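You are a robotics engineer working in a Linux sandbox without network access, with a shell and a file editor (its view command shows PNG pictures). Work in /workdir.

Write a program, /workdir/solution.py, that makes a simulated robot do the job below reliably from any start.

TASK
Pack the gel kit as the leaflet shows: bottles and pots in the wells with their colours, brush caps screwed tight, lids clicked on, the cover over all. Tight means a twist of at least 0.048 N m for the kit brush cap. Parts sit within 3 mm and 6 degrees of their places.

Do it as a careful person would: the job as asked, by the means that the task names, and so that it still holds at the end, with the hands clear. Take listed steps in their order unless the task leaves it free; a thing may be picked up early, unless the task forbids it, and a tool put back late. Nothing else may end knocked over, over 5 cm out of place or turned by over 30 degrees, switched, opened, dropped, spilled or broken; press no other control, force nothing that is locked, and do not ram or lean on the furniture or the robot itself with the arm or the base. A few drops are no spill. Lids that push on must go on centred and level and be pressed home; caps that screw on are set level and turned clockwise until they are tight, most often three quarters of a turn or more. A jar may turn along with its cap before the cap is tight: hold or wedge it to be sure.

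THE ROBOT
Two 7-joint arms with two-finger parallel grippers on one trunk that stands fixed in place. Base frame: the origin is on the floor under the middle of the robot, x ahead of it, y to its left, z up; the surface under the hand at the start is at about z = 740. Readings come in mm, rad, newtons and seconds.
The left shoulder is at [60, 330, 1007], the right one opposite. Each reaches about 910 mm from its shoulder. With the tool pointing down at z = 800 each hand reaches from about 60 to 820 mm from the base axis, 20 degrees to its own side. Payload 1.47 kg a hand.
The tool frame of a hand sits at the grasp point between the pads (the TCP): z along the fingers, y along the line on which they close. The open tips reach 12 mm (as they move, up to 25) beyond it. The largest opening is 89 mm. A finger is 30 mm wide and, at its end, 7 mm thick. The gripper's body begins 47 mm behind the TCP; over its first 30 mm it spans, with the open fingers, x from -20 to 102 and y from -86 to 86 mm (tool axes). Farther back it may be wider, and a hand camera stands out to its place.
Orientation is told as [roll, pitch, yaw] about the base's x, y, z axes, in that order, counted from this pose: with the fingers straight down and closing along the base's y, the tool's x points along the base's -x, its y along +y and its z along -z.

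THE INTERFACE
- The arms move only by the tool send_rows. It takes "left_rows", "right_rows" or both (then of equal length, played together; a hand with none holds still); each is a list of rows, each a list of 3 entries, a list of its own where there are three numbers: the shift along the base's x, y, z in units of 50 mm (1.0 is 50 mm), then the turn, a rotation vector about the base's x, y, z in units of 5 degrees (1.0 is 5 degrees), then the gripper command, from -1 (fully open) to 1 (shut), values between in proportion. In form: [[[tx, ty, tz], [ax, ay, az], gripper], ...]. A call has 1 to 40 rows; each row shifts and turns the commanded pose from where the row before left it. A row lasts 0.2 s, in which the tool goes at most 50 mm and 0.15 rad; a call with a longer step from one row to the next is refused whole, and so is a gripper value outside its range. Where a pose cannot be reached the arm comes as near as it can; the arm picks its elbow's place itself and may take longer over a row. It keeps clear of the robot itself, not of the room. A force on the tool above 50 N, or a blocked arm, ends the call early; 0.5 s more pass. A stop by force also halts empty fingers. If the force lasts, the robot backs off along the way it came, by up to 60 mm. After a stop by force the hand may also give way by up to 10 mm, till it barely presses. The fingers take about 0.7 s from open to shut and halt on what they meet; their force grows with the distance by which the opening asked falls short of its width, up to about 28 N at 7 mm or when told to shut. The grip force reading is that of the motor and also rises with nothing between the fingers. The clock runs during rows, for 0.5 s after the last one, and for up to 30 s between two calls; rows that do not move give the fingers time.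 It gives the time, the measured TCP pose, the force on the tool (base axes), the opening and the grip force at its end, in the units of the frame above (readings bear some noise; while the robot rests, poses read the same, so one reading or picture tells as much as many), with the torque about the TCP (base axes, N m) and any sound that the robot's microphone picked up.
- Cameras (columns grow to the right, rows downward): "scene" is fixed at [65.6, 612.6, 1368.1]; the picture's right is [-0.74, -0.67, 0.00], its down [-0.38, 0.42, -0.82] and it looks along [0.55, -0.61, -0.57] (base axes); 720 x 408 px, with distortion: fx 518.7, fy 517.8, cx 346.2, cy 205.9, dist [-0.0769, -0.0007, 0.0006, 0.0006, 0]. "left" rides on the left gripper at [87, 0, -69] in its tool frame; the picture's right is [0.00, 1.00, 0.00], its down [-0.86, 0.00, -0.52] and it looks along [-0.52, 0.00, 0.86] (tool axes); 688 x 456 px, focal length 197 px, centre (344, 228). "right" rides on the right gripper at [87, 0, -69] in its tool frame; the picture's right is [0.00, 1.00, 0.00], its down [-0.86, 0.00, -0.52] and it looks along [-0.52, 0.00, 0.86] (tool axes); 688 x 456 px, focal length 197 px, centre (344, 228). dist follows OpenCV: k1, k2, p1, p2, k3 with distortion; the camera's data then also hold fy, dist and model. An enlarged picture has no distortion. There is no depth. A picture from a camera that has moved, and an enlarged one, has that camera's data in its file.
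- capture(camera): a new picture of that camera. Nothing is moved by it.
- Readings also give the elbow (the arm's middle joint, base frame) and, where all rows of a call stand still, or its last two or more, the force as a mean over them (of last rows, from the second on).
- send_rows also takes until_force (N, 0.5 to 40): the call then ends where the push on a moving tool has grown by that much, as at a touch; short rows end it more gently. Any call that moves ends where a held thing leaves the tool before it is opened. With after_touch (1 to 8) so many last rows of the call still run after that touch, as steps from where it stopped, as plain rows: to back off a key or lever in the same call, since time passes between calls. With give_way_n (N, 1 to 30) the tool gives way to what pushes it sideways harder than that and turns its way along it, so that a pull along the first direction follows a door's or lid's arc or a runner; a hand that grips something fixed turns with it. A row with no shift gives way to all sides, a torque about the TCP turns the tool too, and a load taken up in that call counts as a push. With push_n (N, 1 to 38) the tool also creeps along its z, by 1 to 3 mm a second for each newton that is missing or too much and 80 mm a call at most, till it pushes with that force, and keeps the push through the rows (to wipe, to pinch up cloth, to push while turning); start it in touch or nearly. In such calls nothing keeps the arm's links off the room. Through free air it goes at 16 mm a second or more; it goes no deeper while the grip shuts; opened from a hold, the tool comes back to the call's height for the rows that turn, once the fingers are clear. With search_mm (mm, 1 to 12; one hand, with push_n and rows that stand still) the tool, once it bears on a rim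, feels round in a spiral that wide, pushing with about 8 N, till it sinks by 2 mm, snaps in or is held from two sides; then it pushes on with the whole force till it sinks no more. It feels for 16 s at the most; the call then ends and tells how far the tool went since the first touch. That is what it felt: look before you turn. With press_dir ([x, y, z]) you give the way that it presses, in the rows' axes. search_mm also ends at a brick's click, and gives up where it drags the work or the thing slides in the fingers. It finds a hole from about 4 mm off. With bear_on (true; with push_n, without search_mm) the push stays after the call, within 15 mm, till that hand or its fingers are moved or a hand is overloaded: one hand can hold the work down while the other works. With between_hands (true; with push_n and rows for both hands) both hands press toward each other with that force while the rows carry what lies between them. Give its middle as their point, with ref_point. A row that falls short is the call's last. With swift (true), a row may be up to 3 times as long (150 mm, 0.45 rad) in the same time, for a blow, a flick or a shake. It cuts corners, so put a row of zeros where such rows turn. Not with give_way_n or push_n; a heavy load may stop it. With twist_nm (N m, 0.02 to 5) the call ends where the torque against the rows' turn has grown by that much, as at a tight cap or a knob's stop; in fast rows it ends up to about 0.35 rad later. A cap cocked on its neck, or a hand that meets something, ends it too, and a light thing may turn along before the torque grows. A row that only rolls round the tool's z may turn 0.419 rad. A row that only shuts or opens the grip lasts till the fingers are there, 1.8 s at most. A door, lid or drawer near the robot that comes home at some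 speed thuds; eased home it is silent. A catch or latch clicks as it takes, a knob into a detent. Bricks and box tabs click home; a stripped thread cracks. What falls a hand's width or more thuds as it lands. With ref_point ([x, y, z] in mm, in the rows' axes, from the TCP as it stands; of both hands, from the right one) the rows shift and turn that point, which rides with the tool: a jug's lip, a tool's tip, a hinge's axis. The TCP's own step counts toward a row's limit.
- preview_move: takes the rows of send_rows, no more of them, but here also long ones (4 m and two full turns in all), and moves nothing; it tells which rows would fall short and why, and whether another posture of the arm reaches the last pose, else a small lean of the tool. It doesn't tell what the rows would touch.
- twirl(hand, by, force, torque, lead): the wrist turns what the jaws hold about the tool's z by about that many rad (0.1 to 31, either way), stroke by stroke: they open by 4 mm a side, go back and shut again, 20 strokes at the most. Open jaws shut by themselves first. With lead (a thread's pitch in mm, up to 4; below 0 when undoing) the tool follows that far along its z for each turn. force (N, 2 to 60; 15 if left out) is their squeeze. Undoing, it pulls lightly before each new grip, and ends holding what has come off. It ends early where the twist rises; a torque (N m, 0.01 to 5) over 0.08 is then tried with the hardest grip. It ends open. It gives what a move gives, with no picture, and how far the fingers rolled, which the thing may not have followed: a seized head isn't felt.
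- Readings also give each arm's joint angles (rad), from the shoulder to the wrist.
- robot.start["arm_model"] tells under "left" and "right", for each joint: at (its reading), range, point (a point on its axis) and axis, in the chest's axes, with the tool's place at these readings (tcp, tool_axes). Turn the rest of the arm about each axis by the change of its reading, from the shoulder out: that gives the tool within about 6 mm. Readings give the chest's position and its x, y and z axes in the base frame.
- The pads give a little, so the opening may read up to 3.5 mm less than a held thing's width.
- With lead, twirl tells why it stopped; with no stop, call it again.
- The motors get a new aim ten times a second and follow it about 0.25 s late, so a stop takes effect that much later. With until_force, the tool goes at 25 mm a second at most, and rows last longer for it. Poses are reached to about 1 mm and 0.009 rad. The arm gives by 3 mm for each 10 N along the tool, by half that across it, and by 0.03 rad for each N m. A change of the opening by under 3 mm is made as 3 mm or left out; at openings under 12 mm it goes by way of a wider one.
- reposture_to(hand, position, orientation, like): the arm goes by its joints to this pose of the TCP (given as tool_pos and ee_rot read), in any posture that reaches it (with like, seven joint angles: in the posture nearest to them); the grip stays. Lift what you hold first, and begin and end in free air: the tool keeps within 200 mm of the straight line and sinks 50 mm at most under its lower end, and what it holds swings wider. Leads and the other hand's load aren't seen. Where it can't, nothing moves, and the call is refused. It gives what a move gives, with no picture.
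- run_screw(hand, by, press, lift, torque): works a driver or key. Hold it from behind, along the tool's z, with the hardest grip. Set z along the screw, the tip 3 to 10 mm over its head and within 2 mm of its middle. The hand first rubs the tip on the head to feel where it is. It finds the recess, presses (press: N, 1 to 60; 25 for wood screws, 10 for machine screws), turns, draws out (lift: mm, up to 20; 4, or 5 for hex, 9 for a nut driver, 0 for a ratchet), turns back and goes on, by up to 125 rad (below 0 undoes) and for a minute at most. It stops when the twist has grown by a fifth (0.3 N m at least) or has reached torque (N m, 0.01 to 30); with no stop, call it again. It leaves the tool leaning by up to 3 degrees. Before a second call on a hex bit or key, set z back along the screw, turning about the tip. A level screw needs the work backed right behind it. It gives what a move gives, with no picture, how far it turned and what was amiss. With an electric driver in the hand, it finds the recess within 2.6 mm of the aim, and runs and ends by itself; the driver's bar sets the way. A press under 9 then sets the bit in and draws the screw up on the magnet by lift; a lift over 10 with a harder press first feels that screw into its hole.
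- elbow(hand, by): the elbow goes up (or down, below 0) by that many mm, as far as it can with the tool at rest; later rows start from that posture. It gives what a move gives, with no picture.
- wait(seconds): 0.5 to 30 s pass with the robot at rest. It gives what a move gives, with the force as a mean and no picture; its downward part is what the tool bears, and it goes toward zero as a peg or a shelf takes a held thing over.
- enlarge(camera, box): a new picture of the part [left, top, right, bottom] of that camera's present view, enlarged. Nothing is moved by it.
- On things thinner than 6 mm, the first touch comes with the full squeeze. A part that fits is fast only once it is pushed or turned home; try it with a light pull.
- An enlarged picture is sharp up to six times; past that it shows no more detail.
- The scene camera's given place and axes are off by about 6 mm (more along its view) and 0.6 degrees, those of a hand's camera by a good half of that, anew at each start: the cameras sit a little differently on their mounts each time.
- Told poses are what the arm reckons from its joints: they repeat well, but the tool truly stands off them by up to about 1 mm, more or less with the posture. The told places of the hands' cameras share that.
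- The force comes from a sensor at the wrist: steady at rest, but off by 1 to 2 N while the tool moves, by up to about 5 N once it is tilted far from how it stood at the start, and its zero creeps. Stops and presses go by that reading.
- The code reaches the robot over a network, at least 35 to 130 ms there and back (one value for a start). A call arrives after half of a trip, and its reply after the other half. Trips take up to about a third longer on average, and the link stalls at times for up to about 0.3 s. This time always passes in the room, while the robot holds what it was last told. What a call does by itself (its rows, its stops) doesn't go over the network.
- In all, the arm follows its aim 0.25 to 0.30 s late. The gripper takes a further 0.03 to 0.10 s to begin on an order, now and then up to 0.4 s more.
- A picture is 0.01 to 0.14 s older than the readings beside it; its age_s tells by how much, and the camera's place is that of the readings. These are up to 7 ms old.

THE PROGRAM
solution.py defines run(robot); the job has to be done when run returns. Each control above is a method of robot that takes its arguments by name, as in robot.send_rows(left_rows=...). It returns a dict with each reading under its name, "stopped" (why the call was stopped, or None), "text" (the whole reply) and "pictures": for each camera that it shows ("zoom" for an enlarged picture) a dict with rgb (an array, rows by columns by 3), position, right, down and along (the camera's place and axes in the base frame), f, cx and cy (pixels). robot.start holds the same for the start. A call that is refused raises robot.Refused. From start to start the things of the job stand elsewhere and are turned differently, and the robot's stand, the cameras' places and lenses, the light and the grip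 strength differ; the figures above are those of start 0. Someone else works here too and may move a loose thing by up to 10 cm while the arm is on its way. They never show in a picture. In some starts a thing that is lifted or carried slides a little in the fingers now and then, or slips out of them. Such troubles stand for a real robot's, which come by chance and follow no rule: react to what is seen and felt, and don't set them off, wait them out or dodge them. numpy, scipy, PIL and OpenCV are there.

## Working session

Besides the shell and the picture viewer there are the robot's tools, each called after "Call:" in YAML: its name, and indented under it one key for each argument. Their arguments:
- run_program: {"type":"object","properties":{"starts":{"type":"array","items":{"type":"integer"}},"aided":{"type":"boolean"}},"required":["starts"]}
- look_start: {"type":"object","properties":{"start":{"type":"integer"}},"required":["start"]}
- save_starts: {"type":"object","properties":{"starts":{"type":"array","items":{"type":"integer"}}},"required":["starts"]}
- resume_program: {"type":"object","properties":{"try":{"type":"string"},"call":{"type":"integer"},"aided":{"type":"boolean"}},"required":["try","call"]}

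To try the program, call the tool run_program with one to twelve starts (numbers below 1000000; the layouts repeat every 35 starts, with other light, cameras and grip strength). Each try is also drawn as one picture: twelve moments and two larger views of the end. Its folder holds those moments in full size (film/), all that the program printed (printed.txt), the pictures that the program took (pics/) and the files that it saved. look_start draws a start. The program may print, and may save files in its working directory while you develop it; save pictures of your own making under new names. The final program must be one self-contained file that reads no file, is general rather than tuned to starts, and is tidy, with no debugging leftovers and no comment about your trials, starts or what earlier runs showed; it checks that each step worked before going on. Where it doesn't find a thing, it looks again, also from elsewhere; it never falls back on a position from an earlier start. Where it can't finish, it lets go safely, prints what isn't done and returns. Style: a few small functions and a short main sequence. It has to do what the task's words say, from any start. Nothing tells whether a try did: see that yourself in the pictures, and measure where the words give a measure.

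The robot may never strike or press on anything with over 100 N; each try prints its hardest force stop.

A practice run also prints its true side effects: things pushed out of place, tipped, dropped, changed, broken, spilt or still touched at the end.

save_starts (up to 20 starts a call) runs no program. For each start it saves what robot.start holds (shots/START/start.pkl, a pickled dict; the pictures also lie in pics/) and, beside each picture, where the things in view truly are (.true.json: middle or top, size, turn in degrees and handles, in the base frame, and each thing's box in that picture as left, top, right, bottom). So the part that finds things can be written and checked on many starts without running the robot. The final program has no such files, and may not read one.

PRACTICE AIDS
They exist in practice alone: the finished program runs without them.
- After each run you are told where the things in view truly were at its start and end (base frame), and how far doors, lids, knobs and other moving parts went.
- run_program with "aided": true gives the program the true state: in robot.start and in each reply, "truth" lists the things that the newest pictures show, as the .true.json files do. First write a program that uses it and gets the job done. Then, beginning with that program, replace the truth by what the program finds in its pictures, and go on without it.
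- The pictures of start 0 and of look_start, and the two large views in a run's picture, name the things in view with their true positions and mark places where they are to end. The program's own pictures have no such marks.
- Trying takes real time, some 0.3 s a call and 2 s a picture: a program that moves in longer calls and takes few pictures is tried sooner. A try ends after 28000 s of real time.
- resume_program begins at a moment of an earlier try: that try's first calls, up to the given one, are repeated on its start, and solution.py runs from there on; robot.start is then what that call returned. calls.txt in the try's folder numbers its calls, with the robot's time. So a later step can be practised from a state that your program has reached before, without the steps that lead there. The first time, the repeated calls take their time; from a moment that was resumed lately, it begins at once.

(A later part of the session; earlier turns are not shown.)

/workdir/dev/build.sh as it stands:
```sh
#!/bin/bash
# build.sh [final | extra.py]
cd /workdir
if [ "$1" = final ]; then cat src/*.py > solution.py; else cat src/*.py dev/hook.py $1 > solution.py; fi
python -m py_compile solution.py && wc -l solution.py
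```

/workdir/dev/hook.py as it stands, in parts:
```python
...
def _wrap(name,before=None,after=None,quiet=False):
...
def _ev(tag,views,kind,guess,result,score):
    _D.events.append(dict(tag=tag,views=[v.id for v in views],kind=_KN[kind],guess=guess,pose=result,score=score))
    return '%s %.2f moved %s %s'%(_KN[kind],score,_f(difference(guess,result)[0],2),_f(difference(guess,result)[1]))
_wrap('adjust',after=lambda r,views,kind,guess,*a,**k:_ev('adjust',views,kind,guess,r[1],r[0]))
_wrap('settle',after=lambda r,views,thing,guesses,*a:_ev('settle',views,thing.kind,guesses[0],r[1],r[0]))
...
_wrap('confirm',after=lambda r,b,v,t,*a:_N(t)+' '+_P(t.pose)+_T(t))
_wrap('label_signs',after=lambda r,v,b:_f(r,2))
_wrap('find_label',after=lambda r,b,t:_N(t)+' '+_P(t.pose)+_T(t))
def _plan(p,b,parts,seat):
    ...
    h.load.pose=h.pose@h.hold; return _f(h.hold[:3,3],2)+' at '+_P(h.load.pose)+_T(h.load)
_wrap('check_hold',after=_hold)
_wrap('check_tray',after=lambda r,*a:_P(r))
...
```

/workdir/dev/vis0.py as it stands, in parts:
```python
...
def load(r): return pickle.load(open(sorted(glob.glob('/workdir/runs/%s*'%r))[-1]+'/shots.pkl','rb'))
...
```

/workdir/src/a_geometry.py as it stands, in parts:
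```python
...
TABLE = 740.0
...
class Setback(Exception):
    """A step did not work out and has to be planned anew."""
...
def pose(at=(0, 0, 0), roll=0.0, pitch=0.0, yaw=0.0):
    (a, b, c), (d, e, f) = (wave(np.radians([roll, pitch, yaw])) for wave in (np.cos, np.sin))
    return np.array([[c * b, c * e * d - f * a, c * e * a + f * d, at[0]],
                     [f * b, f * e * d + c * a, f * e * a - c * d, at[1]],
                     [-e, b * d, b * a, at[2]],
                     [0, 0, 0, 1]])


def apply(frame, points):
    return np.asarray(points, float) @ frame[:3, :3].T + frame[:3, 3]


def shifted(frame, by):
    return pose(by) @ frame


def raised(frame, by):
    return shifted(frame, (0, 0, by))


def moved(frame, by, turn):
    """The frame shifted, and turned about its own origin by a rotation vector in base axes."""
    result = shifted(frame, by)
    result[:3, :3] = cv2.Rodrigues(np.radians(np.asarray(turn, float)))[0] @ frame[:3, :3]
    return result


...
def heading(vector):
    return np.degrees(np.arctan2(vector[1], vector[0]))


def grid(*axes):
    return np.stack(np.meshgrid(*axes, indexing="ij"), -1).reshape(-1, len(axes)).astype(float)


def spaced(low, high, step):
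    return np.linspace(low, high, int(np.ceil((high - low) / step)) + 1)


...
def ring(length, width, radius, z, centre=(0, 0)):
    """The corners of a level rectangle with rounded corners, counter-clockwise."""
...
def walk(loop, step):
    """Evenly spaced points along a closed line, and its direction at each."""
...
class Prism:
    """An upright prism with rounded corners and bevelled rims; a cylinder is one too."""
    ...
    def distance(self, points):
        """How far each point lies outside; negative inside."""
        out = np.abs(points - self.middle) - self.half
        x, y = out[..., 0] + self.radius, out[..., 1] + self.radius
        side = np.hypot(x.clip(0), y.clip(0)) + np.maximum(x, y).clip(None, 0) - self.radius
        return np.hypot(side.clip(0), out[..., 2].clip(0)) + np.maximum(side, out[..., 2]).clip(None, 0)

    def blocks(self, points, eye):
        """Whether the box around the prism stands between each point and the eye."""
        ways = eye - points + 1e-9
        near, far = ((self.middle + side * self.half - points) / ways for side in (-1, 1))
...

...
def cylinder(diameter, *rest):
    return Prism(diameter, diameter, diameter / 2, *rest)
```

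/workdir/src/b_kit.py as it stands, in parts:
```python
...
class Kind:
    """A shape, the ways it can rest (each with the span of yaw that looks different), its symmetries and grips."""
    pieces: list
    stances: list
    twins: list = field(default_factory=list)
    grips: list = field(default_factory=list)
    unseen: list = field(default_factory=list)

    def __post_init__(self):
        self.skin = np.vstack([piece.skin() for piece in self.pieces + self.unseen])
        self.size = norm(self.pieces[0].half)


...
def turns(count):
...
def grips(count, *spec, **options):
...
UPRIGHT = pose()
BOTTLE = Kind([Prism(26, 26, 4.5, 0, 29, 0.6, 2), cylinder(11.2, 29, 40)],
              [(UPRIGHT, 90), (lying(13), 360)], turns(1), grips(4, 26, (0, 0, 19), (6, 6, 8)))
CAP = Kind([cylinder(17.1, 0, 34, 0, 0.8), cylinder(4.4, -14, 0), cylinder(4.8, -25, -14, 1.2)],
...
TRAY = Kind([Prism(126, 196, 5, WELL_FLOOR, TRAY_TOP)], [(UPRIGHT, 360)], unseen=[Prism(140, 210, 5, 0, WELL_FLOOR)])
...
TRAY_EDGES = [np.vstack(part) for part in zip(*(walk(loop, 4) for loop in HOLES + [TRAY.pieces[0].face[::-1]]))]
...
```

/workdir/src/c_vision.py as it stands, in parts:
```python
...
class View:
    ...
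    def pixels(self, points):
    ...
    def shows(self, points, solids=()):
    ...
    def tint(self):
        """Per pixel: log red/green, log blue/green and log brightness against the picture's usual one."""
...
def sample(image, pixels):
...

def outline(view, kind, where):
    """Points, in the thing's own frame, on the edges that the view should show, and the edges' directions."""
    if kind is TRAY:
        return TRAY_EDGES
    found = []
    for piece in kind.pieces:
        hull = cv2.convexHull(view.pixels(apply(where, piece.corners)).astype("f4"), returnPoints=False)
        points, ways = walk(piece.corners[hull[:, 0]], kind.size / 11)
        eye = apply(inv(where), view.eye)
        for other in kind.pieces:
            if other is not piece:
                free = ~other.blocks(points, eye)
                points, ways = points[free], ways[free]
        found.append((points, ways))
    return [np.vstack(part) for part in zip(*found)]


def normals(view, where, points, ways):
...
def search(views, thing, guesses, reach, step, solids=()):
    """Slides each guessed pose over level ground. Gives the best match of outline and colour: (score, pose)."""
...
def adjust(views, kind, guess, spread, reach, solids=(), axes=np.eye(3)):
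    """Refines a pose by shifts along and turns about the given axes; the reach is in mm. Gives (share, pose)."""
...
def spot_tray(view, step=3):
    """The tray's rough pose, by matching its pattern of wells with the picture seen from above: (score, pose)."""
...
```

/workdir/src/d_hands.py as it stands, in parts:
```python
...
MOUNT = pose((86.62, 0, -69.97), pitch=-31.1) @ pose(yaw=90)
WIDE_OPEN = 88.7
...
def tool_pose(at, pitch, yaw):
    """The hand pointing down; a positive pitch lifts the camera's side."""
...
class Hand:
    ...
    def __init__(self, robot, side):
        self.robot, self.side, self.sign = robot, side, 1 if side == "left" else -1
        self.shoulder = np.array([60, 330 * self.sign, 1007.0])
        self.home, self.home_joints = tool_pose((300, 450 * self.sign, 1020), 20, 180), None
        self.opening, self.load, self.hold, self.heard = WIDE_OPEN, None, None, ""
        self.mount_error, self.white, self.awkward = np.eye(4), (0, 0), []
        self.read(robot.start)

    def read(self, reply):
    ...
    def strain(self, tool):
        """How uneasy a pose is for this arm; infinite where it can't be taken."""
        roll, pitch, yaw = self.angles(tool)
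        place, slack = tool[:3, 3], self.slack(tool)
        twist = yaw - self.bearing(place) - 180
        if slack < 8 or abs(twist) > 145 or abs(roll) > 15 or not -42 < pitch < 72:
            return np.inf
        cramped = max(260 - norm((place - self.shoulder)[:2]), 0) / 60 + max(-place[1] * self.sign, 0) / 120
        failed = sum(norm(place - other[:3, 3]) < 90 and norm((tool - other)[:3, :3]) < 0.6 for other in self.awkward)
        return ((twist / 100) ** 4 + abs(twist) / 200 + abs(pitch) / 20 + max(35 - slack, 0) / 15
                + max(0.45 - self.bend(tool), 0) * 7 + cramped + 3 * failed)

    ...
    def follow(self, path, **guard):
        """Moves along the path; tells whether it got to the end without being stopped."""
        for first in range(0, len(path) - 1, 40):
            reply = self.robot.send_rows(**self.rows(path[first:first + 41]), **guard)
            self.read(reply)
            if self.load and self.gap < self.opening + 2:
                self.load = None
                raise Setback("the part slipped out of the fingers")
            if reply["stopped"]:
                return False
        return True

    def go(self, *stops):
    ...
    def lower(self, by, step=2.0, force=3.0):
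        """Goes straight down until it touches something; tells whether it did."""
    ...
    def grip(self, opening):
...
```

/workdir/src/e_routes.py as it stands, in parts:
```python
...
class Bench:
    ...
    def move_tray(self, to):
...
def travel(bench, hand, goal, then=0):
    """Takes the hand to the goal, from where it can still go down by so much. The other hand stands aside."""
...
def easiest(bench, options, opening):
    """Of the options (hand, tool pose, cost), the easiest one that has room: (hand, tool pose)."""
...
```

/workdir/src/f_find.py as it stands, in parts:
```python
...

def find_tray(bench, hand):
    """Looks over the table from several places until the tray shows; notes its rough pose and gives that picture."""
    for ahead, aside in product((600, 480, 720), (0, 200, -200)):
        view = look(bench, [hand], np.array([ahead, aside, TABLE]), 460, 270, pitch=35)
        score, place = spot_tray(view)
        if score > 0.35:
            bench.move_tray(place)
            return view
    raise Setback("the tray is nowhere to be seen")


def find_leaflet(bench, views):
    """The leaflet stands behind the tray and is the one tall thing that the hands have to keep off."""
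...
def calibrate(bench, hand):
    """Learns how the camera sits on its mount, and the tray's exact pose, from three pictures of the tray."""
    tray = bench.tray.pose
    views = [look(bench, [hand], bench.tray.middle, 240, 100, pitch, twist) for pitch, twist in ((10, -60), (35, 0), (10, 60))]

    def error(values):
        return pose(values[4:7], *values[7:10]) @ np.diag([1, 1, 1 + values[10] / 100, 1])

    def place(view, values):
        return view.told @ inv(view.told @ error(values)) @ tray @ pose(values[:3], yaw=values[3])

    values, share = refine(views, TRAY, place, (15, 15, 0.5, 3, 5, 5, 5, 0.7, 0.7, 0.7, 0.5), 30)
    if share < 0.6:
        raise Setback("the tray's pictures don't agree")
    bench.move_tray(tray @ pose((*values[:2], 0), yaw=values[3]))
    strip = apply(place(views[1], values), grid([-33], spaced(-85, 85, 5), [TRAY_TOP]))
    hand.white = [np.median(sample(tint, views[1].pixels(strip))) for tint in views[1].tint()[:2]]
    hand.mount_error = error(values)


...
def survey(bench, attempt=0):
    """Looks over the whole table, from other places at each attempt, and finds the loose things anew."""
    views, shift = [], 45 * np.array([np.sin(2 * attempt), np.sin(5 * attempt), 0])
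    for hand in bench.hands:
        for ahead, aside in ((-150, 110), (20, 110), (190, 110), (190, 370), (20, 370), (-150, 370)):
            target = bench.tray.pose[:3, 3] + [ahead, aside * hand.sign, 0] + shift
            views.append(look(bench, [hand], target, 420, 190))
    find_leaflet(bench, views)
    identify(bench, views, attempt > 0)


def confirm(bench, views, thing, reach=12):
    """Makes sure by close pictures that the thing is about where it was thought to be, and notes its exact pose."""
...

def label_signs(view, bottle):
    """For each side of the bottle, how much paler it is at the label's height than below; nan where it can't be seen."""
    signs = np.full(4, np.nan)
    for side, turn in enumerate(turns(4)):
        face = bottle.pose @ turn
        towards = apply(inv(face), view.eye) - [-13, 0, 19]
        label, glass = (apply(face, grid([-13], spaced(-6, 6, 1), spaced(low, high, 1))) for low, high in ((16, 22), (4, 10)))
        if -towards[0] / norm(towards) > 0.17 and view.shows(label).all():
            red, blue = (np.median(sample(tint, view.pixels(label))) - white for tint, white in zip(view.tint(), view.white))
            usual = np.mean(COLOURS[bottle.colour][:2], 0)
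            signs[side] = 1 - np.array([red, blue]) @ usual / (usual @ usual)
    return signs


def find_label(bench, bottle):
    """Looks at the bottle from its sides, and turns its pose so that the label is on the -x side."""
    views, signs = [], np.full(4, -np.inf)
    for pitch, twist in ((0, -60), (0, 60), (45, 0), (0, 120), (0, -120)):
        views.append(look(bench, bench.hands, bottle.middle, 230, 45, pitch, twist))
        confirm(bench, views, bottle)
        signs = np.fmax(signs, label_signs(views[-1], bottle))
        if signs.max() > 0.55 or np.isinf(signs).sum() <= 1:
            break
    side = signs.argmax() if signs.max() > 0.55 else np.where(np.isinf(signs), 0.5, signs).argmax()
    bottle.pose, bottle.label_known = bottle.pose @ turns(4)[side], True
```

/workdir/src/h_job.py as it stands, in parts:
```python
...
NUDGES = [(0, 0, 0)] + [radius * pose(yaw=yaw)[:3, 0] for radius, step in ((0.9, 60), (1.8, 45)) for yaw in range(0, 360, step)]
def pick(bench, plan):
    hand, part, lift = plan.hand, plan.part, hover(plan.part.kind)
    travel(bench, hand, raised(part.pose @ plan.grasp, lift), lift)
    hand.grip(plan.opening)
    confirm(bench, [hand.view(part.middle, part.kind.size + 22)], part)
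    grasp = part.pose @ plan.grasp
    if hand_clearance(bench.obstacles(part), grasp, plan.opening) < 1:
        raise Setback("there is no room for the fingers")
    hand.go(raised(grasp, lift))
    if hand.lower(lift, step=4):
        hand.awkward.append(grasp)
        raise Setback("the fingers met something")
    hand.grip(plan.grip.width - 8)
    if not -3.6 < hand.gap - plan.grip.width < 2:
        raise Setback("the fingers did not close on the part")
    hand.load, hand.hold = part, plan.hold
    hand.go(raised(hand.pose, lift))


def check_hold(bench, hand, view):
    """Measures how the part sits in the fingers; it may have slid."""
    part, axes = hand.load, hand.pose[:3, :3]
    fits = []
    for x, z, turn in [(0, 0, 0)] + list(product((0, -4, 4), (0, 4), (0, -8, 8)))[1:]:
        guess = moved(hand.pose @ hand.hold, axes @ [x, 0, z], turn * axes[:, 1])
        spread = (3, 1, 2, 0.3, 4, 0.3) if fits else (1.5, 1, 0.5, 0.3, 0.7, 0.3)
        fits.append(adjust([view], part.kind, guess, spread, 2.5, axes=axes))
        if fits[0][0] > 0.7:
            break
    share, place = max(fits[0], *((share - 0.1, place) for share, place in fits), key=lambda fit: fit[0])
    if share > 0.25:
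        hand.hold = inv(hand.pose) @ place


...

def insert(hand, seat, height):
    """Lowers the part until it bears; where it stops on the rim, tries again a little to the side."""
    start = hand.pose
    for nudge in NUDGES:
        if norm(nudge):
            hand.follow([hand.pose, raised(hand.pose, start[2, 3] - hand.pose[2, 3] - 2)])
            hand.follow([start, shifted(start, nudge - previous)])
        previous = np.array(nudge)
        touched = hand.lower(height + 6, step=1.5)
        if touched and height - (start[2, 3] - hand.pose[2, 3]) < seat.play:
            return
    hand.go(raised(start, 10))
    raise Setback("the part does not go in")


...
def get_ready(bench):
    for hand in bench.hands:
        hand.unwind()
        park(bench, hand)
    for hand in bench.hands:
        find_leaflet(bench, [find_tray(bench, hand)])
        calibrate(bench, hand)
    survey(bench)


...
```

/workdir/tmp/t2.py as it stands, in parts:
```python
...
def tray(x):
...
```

View /workdir/tmp/a.png

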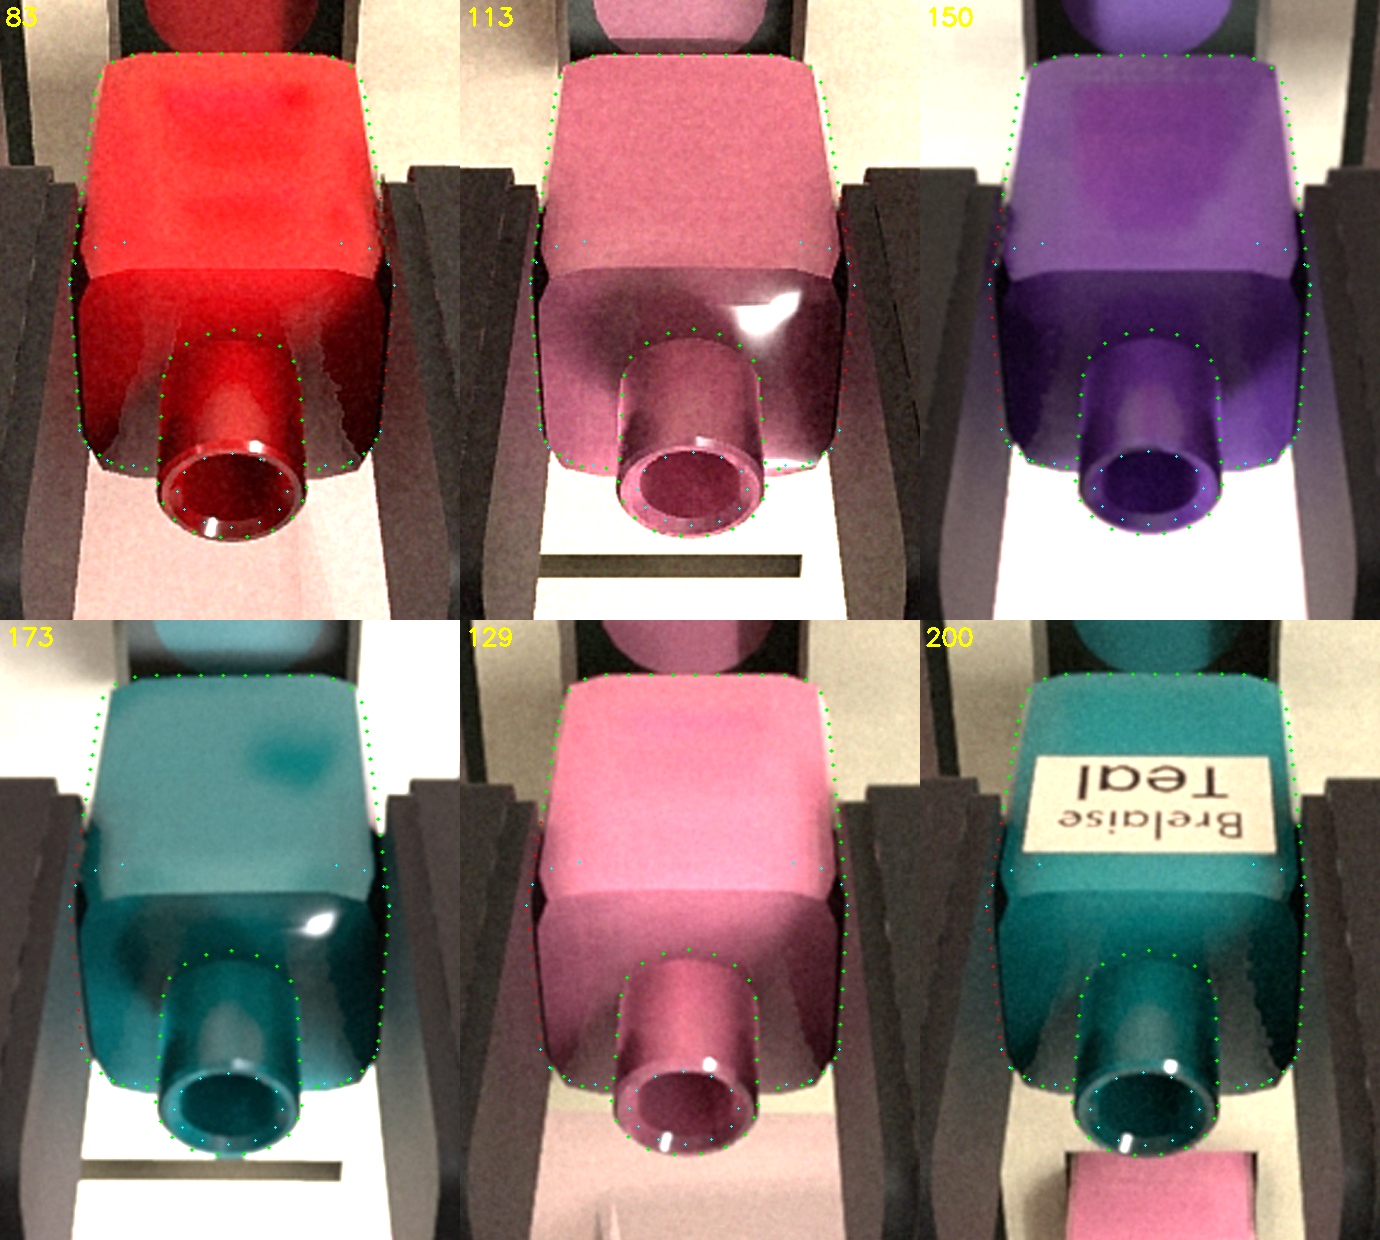

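```bash
cd /workdir; cat > dev/ed.py <<'E'
def sub(f,a,b,n=1):
    import glob
    p=glob.glob(f'/workdir/src/{f}*.py')[0] if len(f)==1 else '/workdir/'+f
    s=open(p).read(); assert s.count(a)>=1,(f,a); assert n!=1 or s.count(a)==1,('many',f,a); open(p,'w').write(s.replace(a,b))
def func(f,name,new):
    import glob,re
    p=glob.glob(f'/workdir/src/{f}*.py')[0]; s=open(p).read()
    m=re.search(r'^( *)def %s\('%name,s,re.M); assert m,name; ind=m.group(1)
    e=re.search(r'\n\n+(?= {0,%d}\S)'%len(ind),s[m.start():]); end=m.start()+e.start() if e else len(s.rstrip('\n'))
    t=s[:m.start()]+new.strip('\n')+s[end:] if new.strip() else s[:m.start()].rstrip('\n')+s[end:]
    open(p,'w').write(t)
E
python - <<'E'
exec(open('dev/ed.py').read())
sub('b','''    unseen: list = field(default_factory=list)

    def __post''','''    unseen: list = field(default_factory=list)
    rims: list = field(default_factory=list)

    def __post''')
sub('b','''Kind([Prism(26, 26, 4.5, 0, 29, 0.6, 2), cylinder(11.2, 29, 40)],''','''Kind([Prism(25.7, 25.7, 5, 0, 29.7, 0.6, 1.3), cylinder(11.2, 29.7, 40)],''')
sub('b','''grips(4, 26, (0, 0, 19), (6, 6, 8)))''','''grips(4, 26, (0, 0, 19), (6, 6, 8)),
              rims=[ring(8.2, 8.2, 4.1, 39.3), ring(24.6, 24.6, 4.5, 29.5)])''')
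func('c','outline','''
def outline(view, kind, where):
    """Points, in the thing's own frame, on the edges that the view should show, and the edges' directions."""
    if kind is TRAY:
        return TRAY_EDGES
    eye, found = apply(inv(where), view.eye), []
    loops = [piece.corners[cv2.convexHull(view.pixels(apply(where, piece.corners)).astype("f4"), returnPoints=False)[:, 0]]
             for piece in kind.pieces]
    for loop in loops + [rim for rim in kind.rims if eye[2] > rim[0, 2] + 10]:
        points, ways = walk(loop, kind.size / 11)
        free = np.ones(len(points), bool)
        for piece in kind.pieces:
            if piece.distance(loop).max() > 0.1:
                free &= ~piece.blocks(points, eye)
        found.append((points[free], ways[free]))
    return [np.vstack(part) for part in zip(*found)]
''')
sub('d','''        if slack < 8 or abs(twist)''','''        if not 8 < slack < 480 or abs(twist)''')
sub('d','''cramped = max(260 - norm((place - self.shoulder)[:2]), 0) / 60 + max(-place[1] * self.sign, 0) / 120''','''cramped = max(slack - 380, 0) / 30 + max(-place[1] * self.sign, 0) / 120''')
sub('d','''self.opening, self.load, self.hold, self.heard = WIDE_OPEN, None, None, ""''','''self.opening, self.heard = WIDE_OPEN, ""
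        self.load, self.hold, self.held_gap = None, None, 0.0''')
sub('d','''self.gap < self.opening + 2:''','''self.gap < self.held_gap - 2:''')
sub('h','''hand.load, hand.hold = part, plan.hold''','''hand.load, hand.hold, hand.held_gap = part, plan.hold, hand.gap''')
func('e','look','''
def look(bench, hands, target, eyes, half, twist=0):
    """A picture of the target, from the easiest of the eyes (counted from the target) or from as near to one as can be."""
    def options():
        for hand, eye, back, pitch, turn in product(hands, eyes, range(0, 300, 60), range(0, 51, 10), range(-90, 91, 30)):
            bearing = hand.bearing(target)
            tool = tool_pose((0, 0, 0), pitch, bearing + 180 + turn)
            tool[:3, 3] = target + eye - back * pose(yaw=bearing)[:3, 0] - apply(tool, MOUNT[:3, 3])
            x, y, depth = apply(inv(tool @ MOUNT), target)
            askew = np.hypot(heading((depth, x)) / 2, heading((depth, y)) + 16) / max(35 - heading((depth, half)), 6)
            if askew < 1.7:
                yield hand, tool, 1.5 * askew ** 2 + back / 25 + abs(turn - twist) / 30

    hand, tool = easiest(bench, options(), WIDE_OPEN)
    travel(bench, hand, tool)
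    if hand.opening < WIDE_OPEN:
        hand.grip(WIDE_OPEN)
    return hand.view(target, half)
''')
func('f','find_tray','''
def find_tray(bench, hand):
    """Looks over the table from several places until the tray shows, and notes its rough pose."""
    for ahead, aside in product((580, 460, 700), (0, 200, -200)):
        score, place = spot_tray(look(bench, [hand], np.array([ahead, aside, TABLE]), [(-60, 40 * hand.sign, 460)], 260))
        if score > 0.35:
            return bench.move_tray(place)
    raise Setback("the tray is nowhere to be seen")
''')
sub('f','''    views = [look(bench, [hand], bench.tray.middle, 240, 100, pitch, twist) for pitch, twist in ((10, -60), (35, 0), (10, 60))]''',
'''    views = [look(bench, [hand], bench.tray.middle, [(x, y, 240)], 100, twist)
             for x, y, twist in ((0, -30, -60), (-70, 30 * hand.sign, 0), (0, 30, 60))]''')
sub('f','look(bench, [hand], target, 420, 190)','look(bench, [hand], target, [(0, 0, 420)], 190)')
func('f','label_signs','''
def label_signs(view, bottle):
    """For each side of the bottle, how much of its colour is missing at the label's height; nan where it can't be seen."""
    def colourfulness(points):
        return norm([np.median(sample(tint, view.pixels(points))) - white for tint, white in zip(view.tint(), view.white)])

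    signs = np.full(4, np.nan)
    for side, turn in enumerate(turns(4)):
        face = bottle.pose @ turn
        towards = apply(inv(face), view.eye) - [-13, 0, 19]
        label, glass = (apply(face, grid([-13], spaced(-7, 7, 1), spaced(low, high, 1))) for low, high in ((16, 22), (5, 10)))
        if -towards[0] / norm(towards) > 0.2 and view.shows(label).all():
            signs[side] = 1 - colourfulness(label) / colourfulness(glass)
    return signs
''')
func('f','find_label','''
def find_label(bench, bottle):
    """Looks at the bottle's corners until the label shows or three sides are bare; turns its pose so the label is at -x."""
    signs = np.full(4, np.nan)
    for _ in range(4):
        unknown = np.isnan(signs)
        corners = [side for side in range(4) if unknown[side] or unknown[(side + 1) % 4]]
        eyes = [(bottle.pose @ turns(4)[side])[:3, :3] @ [-85, -85, 200] for side in corners]
        view = look(bench, bench.hands, bottle.middle, eyes, 45)
        confirm(bench, [view], bottle)
        signs = np.fmax(signs, label_signs(view, bottle))
        if (signs > 0.4).any() or np.isnan(signs).sum() <= 1:
            bottle.pose, bottle.label_known = bottle.pose @ turns(4)[np.nan_to_num(signs, nan=0.4).argmax()], True
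            return
    raise Setback("the bottle's label can't be seen")
''')
func('h','check_hold','''
def check_hold(bench, hand, view):
    """Measures how the part sits in the fingers; where the picture doesn't fit the known hold, it has slid."""
    kind, axes, expected = hand.load.kind, hand.pose[:3, :3], hand.pose @ hand.hold
    share, place = adjust([view], kind, expected, (1.5, 1, 0.5, 0.3, 0.5, 0.3), 2, axes=axes)
    if share < 0.6:
        guesses = [moved(expected, axes @ [x, 0, z], turn * axes[:, 1]) for x, z, turn in product((0, -4, 4), (0, 4), (0, -8, 8))]
        slid = max((adjust([view], kind, guess, (3, 1, 2, 0.3, 3, 0.3), 2.5, axes=axes) for guess in guesses), key=lambda fit: fit[0])
        share, place = slid if slid[0] > share + 0.2 else (share, place)
    if share > 0.25:
        hand.hold = inv(hand.pose) @ place
''')
func('h','insert','''
def insert(hand, seat, height):
    """Lowers the part until it bears; where it stops on the rim, tries again a little to the side."""
    top = hand.pose[2, 3]
    for nudge in np.diff(NUDGES, axis=0):
        if hand.lower(height + 6, step=1.5) and top - hand.pose[2, 3] > height - seat.play:
            return
        lifted = raised(hand.pose, top - hand.pose[2, 3])
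        hand.go(lifted, shifted(lifted, nudge))
    raise Setback("the part does not go in")
''')
sub('h','''        find_leaflet(bench, [find_tray(bench, hand)])
''','''        find_tray(bench, hand)
''')
sub('dev/hook.py',"""_wrap('adjust',after=lambda r,views,kind,guess,*a,**k:_ev('adjust',views,kind,guess,r[1],r[0]))""","""_wrap('adjust',after=lambda r,views,kind,guess,spread,*a,**k:('~' if spread[4]>=3 else '')+_ev('adjust',views,kind,guess,r[1],r[0]))""")
E
dev/build.sh; grep -A22 "^insert" runs/012_start0/log.txt | cut -c1-170 | head -12
```

```text
1369 solution.py
insert 
  #87 t142 l 18 u (670.0 71.9 795.4) (-0.1 -0.7 90.3) F (0.4 0.3 0.4) T (0.000 0.000 0.000) gap 25.9 q (-63 77 -40) stopped in row 17 (left hand): touch
  #88 t143 l 1 (670.0 71.8 795.4) (-0.1 -0.7 90.3) F (0.1 0.0 0.2) T (0.010 0.010 0.000) gap 35.3 q (-63 77 -40)
  #89 t144 l 2 (669.4 71.5 850.4) (-0.1 -0.6 90.3) F (-0.2 0.1 0.1) T (0.000 -0.020 0.000) gap 35.3 q (-61 82 -41)
  #90 view l (670.06 70.95 850.56) (-0.1 -0.7 90.3) bend 0.90 slack 54
adjust bottle 0.86 moved (0.42 0.64 0.00) (-0.0 0.0 0.3)
settle bottle 0.42 moved (0.42 0.64 0.00) (-0.0 0.0 0.3)
confirm red bottle (670.4 71.6 752.0) y0.7 t0.0 | truth red kit bottle err (0.4 0.6 0.0) yaw -90.0 tilt 0
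deliver ==== pink bottle t144 call 90
  #92 t147 l 10 (534.0 206.9 905.5) (0.2 0.2 102.9) F (-0.2 -0.1 0.4) T (0.010 -0.030 0.000) gap 35.3 q (-52 75 -26)
  #93 t148 l 1 (534.2 206.7 905.6) (0.2 0.2 102.9) F (-0.1 0.1 0.1) T (0.000 -0.030 0.000) gap 88.7 q (-52 75 -26)
  #94 view l (534.65 206.51 905.49) (0.2 0.2 102.8) bend 0.81 slack 209
```

Call:
run_program:
  starts: [0,10,17]
  aided: true

```text
start 0: the program ran to its end; ended at 1452 s after 855 calls; force stops 0; side effects: none; picture: runs/013_start0/film.png
truly, at the start (base frame, mm): red kit bottle middle [585.0, 329.0, 760.0], turned 0.0 degrees; pink kit bottle middle [539.0, 182.0, 760.0], turned -94.0 degrees; purple kit bottle middle [424.0, 214.0, 760.0], turned 140.0 degrees; teal kit bottle middle [426.0, 274.0, 760.0], turned -95.0 degrees; gold glitter pot middle [680.0, -462.0, 755.0], turned -138.0 degrees; silver glitter pot middle [434.0, -205.0, 755.0], turned 15.0 degrees; blue glitter pot middle [591.0, -265.0, 755.0], turned -81.0 degrees; buffing block middle [629.0, -339.0, 768.0], turned 86.0 degrees; mini emery board middle [506.0, 73.0, 757.0], turned -103.0 degrees; mini emery board middle [483.0, -29.0, 757.0], turned -103.0 degrees; clear kit cover middle [705.0, 276.0, 786.0], turned 101.0 degrees; kit brush cap middle [453.0, -394.0, 748.0], turned -172.0 degrees; kit brush cap middle [512.0, -217.0, 749.0], turned 120.0 degrees; kit brush cap middle [558.0, -423.0, 749.0], turned -44.0 degrees; kit brush cap middle [584.0, -179.0, 749.0], turned -155.0 degrees; pot lid middle [745.0, -85.0, 745.0], turned 34.0 degrees
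truly, at the end (base frame, mm): red kit bottle middle [671.0, 72.0, 772.0], turned -92.0 degrees; pink kit bottle middle [671.0, 24.0, 772.0], turned -92.0 degrees; purple kit bottle middle [671.0, -24.0, 772.0], turned -93.0 degrees; teal kit bottle middle [670.0, -72.0, 772.0], turned -93.0 degrees; gold glitter pot middle [626.0, 72.0, 767.0], turned -103.0 degrees; silver glitter pot middle [625.0, 24.0, 767.0], turned -9.0 degrees; blue glitter pot middle [625.0, -23.0, 767.0], turned -88.0 degrees; buffing block middle [629.0, -339.0, 768.0], turned 86.0 degrees; mini emery board middle [609.0, -178.0, 742.0], turned -179.0 degrees; mini emery board middle [618.0, -216.0, 742.0], turned -180.0 degrees; clear kit cover middle [705.0, 276.0, 786.0], turned 101.0 degrees; kit brush cap middle [671.0, 24.0, 787.0], turned 93.0 degrees; kit brush cap middle [671.0, 72.0, 787.0], turned 40.0 degrees; kit brush cap middle [671.0, -24.0, 787.0], turned 100.0 degrees; kit brush cap middle [670.0, -72.0, 787.0], turned -6.0 degrees; pot lid middle [625.0, 24.0, 781.0], turned -11.0 degrees
left emery board: the part does not go in
right emery board: the part does not go in
buffing block: the fingers did not close on the part
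left emery board: no part for it is in sight and in reach
right emery board: no part for it is in sight and in reach
Gave up: no part for it is in sight and in reach
Not done: left emery board, right emery board, buffing block, cover
clock 1452 wall 1433 cpu 145 calls 855

start 10: the program ran to its end; ended at 615 s after 379 calls; force stops 0; side effects: none; picture: runs/013_start10/film.png
truly, at the start (base frame, mm): red kit bottle middle [302.0, 268.0, 760.0], turned -65.0 degrees; pink kit bottle middle [609.0, 545.0, 760.0], turned 37.0 degrees; purple kit bottle middle [268.0, 384.0, 760.0], turned -16.0 degrees; teal kit bottle middle [340.0, 428.0, 760.0], turned 114.0 degrees; gold glitter pot middle [277.0, -56.0, 755.0], turned 35.0 degrees; silver glitter pot middle [457.0, -95.0, 755.0], turned -125.0 degrees; blue glitter pot middle [605.0, 188.0, 755.0], turned 116.0 degrees; buffing block middle [465.0, -8.0, 768.0], turned -44.0 degrees; mini emery board middle [272.0, 141.0, 757.0], turned -87.0 degrees; mini emery board middle [278.0, 37.0, 757.0], turned -87.0 degrees; clear kit cover middle [462.0, 396.0, 786.0], turned -85.0 degrees; kit brush cap middle [576.0, -285.0, 749.0], turned 23.0 degrees; kit brush cap middle [743.0, -225.0, 749.0], turned -65.0 degrees; kit brush cap middle [400.0, -188.0, 749.0], turned 143.0 degrees; kit brush cap middle [635.0, 4.0, 749.0], turned -69.0 degrees; pot lid middle [648.0, 118.0, 745.0], turned 22.0 degrees
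truly, at the end (base frame, mm): red kit bottle middle [521.0, 222.0, 772.0], turned -90.0 degrees; pink kit bottle middle [521.0, 174.0, 772.0], turned -89.0 degrees; purple kit bottle middle [312.0, 286.0, 753.0], turned 152.0 degrees; teal kit bottle middle [521.0, 77.0, 772.0], turned -89.0 degrees; gold glitter pot middle [277.0, -56.0, 755.0], turned 35.0 degrees; silver glitter pot middle [457.0, -95.0, 755.0], turned -125.0 degrees; blue glitter pot middle [605.0, 188.0, 755.0], turned 116.0 degrees; buffing block middle [465.0, -8.0, 768.0], turned -44.0 degrees; mini emery board middle [272.0, 141.0, 757.0], turned -87.0 degrees; mini emery board middle [278.0, 37.0, 757.0], turned -87.0 degrees; clear kit cover middle [462.0, 396.0, 786.0], turned -85.0 degrees; kit brush cap middle [576.0, -285.0, 749.0], turned 23.0 degrees; kit brush cap middle [743.0, -225.0, 749.0], turned -65.0 degrees; kit brush cap middle [400.0, -188.0, 749.0], turned 143.0 degrees; kit brush cap middle [635.0, 4.0, 749.0], turned -69.0 degrees; pot lid middle [648.0, 118.0, 745.0], turned 22.0 degrees
purple bottle: the fingers did not close on the part
purple bottle: the part slipped out of the fingers
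purple bottle: no hand has room there
purple bottle: no hand has room there
purple bottle: the bottle's label can't be seen
Gave up: the bottle's label can't be seen
Not done: purple bottle, cap on the red bottle, cap on the pink bottle, cap on the purple bottle, cap on the teal bottle, gold pot, silver pot, blue pot, lid on the gold pot, lid on the silver pot, lid on the blue pot, left emery board, right emery board, buffing block, cover
clock 615 wall 621 cpu 151 calls 379

start 17: the program ran to its end; ended at 1382 s after 834 calls; force stops 0; side effects: none; picture: runs/013_start17/film.png
truly, at the start (base frame, mm): red kit bottle middle [450.0, 367.0, 760.0], turned -119.0 degrees; pink kit bottle middle [495.0, 51.0, 760.0], turned -94.0 degrees; purple kit bottle middle [314.0, -141.0, 760.0], turned -163.0 degrees; teal kit bottle middle [266.0, 196.0, 760.0], turned -70.0 degrees; gold glitter pot middle [549.0, -221.0, 755.0], turned -173.0 degrees; silver glitter pot middle [337.0, -516.0, 755.0], turned 53.0 degrees; blue glitter pot middle [585.0, -114.0, 755.0], turned 154.0 degrees; buffing block middle [211.0, -209.0, 768.0], turned 36.0 degrees; mini emery board middle [254.0, 47.0, 757.0], turned -62.0 degrees; mini emery board middle [302.0, -45.0, 757.0], turned -62.0 degrees; clear kit cover middle [482.0, 214.0, 786.0], turned -87.0 degrees; kit brush cap middle [623.0, -363.0, 749.0], turned -127.0 degrees; kit brush cap middle [718.0, -394.0, 749.0], turned -45.0 degrees; kit brush cap middle [531.0, -517.0, 749.0], turned -63.0 degrees; kit brush cap middle [281.0, -264.0, 749.0], turned 174.0 degrees; pot lid middle [376.0, -340.0, 745.0], turned 133.0 degrees
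truly, at the end (base frame, mm): red kit bottle middle [471.0, -28.0, 772.0], turned -93.0 degrees; pink kit bottle middle [471.0, -76.0, 772.0], turned -92.0 degrees; purple kit bottle middle [471.0, -124.0, 772.0], turned -92.0 degrees; teal kit bottle middle [471.0, -172.0, 772.0], turned -94.0 degrees; gold glitter pot middle [426.0, -28.0, 767.0], turned -169.0 degrees; silver glitter pot middle [425.0, -75.0, 767.0], turned 81.0 degrees; blue glitter pot middle [426.0, -123.0, 767.0], turned 100.0 degrees; buffing block middle [211.0, -210.0, 768.0], turned 36.0 degrees; mini emery board middle [382.0, -146.0, 765.0], turned -90.0 degrees; mini emery board middle [406.0, -300.0, 753.0], turned -180.0 degrees; clear kit cover middle [482.0, 214.0, 786.0], turned -87.0 degrees; kit brush cap middle [471.0, -172.0, 787.0], turned -172.0 degrees; kit brush cap middle [471.0, -28.0, 787.0], turned -155.0 degrees; kit brush cap middle [471.0, -124.0, 787.0], turned -5.0 degrees; kit brush cap middle [471.0, -76.0, 787.0], turned -171.0 degrees; pot lid middle [425.0, -75.0, 781.0], turned 135.0 degrees
cap on the pink bottle: a part is not where it was seen
lid on the gold pot: the fingers did not close on the part
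left emery board: the part does not go in
buffing block: the fingers did not close on the part
left emery board: the part slipped out of the fingers
Gave up: the part slipped out of the fingers
Not done: left emery board, buffing block, cover
clock 1382 wall 1437 cpu 190 calls 834
```

```bash
cd /workdir; cat > dev/lg.sh <<'E'
#!/bin/bash
# lg.sh RUN pattern nlines [occurrence]
f=$(ls -d /workdir/runs/$1)/log.txt; n=$(grep -n "$2" $f | sed -n ${4:-1}p | cut -d: -f1)
tail -n +$n $f | grep -v "^adjust ~\|^adjust tray\|^    " | head -$3 | sed 's/ T ([^)]*)//; s/stopped in row//; s/ (left hand)//; s/ (right hand)//; s/| truth [a-z ]* err/| err/' | cut -c1-${W:-165}
E
chmod +x dev/lg.sh; dev/lg.sh 013_start0 "==== left emery" 42; dev/lg.sh 013_start0 "==== buffing" 14
```

```text
deliver ==== left emery board t1032 call 565
plan_for rose board 4.8 right grasp (482.7 -29.1 787.0) (0 -0 257) open 16 hold (-0.0 0.0 30.0) -> left emery board 0.1s
pick 
  #567 t1036 r 11 (482.6 -29.9 843.4) (0.2 0.1 -102.9) F (-1.0 0.3 0.3) gap 14.4 q (9 47 -48)
  #568 t1036 r 1 (482.5 -30.1 843.5) (0.2 0.1 -103.0) F (-0.9 0.5 0.0) gap 14.4 q (9 47 -48)
  #569 view r (482.66 -29.14 843.49) (0.2 0.1 257.0) bend 0.72 slack 199
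adjust board 0.88 moved (0.09 0.61 0.00) (0.0 0.0 -0.1)
settle board 0.42 moved (-1.41 -6.89 0.00) (0.0 0.0 -0.1)
confirm rose board (481.3 -36.0 757.0) y-13.1 t90.0 | err (-1.7 -7.0 -0.0) yaw -103.0 tilt 0
  #570 t1038 r 1 (481.5 -36.6 841.8) (-0.1 -0.3 -103.0) F (-0.8 0.2 -0.1) gap 14.4 q (8 47 -48)
  #571 t1041 r 14 u (481.2 -36.5 786.4) (-0.1 -0.3 -103.0) F (-0.5 0.3 0.0) gap 14.4 q (11 39 -50)
  #572 t1042 r 1 (481.1 -36.4 786.5) (-0.1 -0.3 -103.0) F (-0.7 0.4 0.0) gap 3.6 q (11 39 -50)
  #573 t1043 r 2 (481.3 -36.5 841.8) (-0.1 -0.3 -102.9) F (-0.7 0.2 0.1) gap 3.2 q (8 47 -48)
put 
  #575 t1046 r 10 (583.8 48.1 828.0) (-0.1 0.3 -90.8) F (-0.4 -0.1 -0.2) gap 3.2 q (12 59 -60)
  #576 view r (583.93 48.69 827.26) (-0.1 0.2 269.2) bend 0.85 slack 75
adjust board 0.85 moved (-0.06 -0.08 -0.01) (-0.0 -0.0 -0.0)
check_hold (-0.08 -0.06 29.96) at (583.8 48.7 797.3) y-0.8 t90.1 | err (-0.2 -7.3 -0.7) yaw -91.0 tilt 1
check_tray (630.5 0.3 739.6) y-0.4 t0.0
  #577 t1047 r 1 (582.8 47.0 815.7) (0.3 -0.1 -90.2) F (-0.8 0.2 0.0) gap 3.2 q (11 57 -60)
  #578 view r (582.70 47.51 814.76) (0.1 -0.2 269.7) bend 0.84 slack 77
adjust board 0.75 moved (0.21 -0.12 -0.01) (-0.0 0.0 0.0)
check_hold (-0.20 0.15 29.97) at (582.9 47.2 784.8) y-0.3 t89.9 | err (-0.1 -7.8 -0.2) yaw -90.0 tilt 1
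check_tray (630.4 0.2 739.7) y-0.4 t0.0
  #579 t1048 r 1 (582.6 46.9 814.0) (-0.3 0.2 -90.3) F (-0.6 0.4 0.1) gap 3.2 q (12 58 -61)
insert 
  #580 t1050 r 18 u (583.2 47.1 808.1) (-0.2 0.3 -90.3) F (-0.8 0.2 0.4) gap 3.2 q (12 57 -61)  8: touch
  #581 t1051 r 2 (583.3 47.3 814.0) (-0.2 0.2 -90.3) F (-0.8 0.4 -0.4) gap 3.2 q (12 58 -60)
  #582 t1053 r 18 u (583.6 47.5 808.1) (-0.2 0.3 -90.3) F (-1.2 -0.1 0.7) gap 3.2 q (12 57 -60)  7: touch
  #583 t1054 r 2 (582.6 48.1 813.7) (-0.2 0.2 -90.3) F (-0.7 -0.1 -0.3) gap 3.2 q (12 58 -60)
  #584 t1056 r 18 u (583.2 48.1 808.0) (-0.2 0.2 -90.3) F (-1.1 0.0 0.6) gap 3.2 q (12 57 -60)  7: touch
  #585 t1058 r 2 (582.3 47.4 814.1) (-0.2 0.2 -90.3) F (-0.6 -0.1 0.0) gap 3.2 q (11 58 -60)
  #586 t1060 r 18 u (582.1 48.3 808.1) (-0.2 0.3 -90.3) F (-0.8 0.1 0.6) gap 3.2 q (11 57 -60)  7: touch
  #587 t1061 r 2 (582.0 46.5 813.4) (-0.3 0.2 -90.3) F (-0.6 0.4 -0.4) gap 3.2 q (11 57 -60)
  #588 t1063 r 18 u (581.9 47.0 807.9) (-0.3 0.3 -90.3) F (-1.3 0.4 0.6) gap 3.2 q (11 57 -60)  7: touch
  #589 t1064 r 2 (582.1 46.6 814.4) (-0.2 0.2 -90.3) F (-1.2 0.1 -0.6) gap 3.2 q (11 57 -60)
  #590 t1066 r 18 u (582.2 46.5 807.9) (-0.2 0.2 -90.3) F (-1.0 0.1 0.4) gap 3.2 q (11 57 -60)  7: touch
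  #591 t1067 r 2 (583.1 45.9 813.9) (-0.2 0.2 -90.3) F (-0.8 0.2 -0.4) gap 3.2 q (11 57 -60)
  #592 t1069 r 18 u (583.4 46.0 808.0) (-0.2 0.3 -90.3) F (-0.9 0.2 0.6) gap 3.2 q (11 57 -60)  7: touch
  #593 t1070 r 2 (584.1 46.6 813.4) (-0.3 0.2 -90.3) F (-0.8 0.2 -0.4) gap 3.2 q (11 58 -60)
  #594 t1072 r 18 u (584.6 46.8 808.9) (-0.2 0.2 -90.3) F (-1.0 0.2 0.2) gap 3.2 q (11 57 -60)  7: touch
  #595 t1073 r 2 (583.3 48.0 813.4) (-0.2 0.2 -90.3) F (-1.0 0.3 -0.2) gap 3.2 q (11 58 -60)
deliver ==== buffing block t1302 call 769
plan_for peach block 2.9 right grasp (628.8 -338.4 782.6) (0 -0 178) open 36 hold (-0.0 0.0 15.3) -> buffing block 0.1s
pick 
  #771 t1326 r 15 (627.9 -339.2 838.1) (0.0 0.2 178.5) F (0.2 0.6 0.2) gap 88.7 q (19 52 -12)
  #772 t1327 r 1 (627.6 -339.2 838.2) (0.0 0.2 178.5) F (0.3 0.3 0.0) gap 36.0 q (19 52 -12)
  #773 view r (627.95 -338.14 838.35) (0.0 0.1 178.4) bend 0.76 slack 151
adjust block 0.86 moved (0.32 -0.43 0.00) (-0.0 0.0 4.4)
settle block 0.63 moved (0.32 -0.43 0.00) (-0.0 0.0 -2.6)
confirm peach block (629.1 -338.8 767.3) y-4.3 t0.0 | err (0.1 0.2 -0.7) yaw 86.0 tilt 0
  #774 t1328 r 1 (629.3 -338.8 837.1) (0.0 0.2 175.5) F (0.2 0.2 -0.1) gap 36.0 q (19 52 -9)
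  #775 t1331 r 14 u (628.6 -339.3 782.6) (0.0 0.1 175.5) F (0.2 0.1 0.0) gap 36.0 q (22 46 -11)
  #776 t1333 r 1 (628.6 -339.1 783.2) (0.0 0.2 175.5) F (0.2 0.4 0.0) gap 18.7 q (22 46 -11)
!! pick: the fingers did not close on the part
!! deliver: the fingers did not close on the part
```

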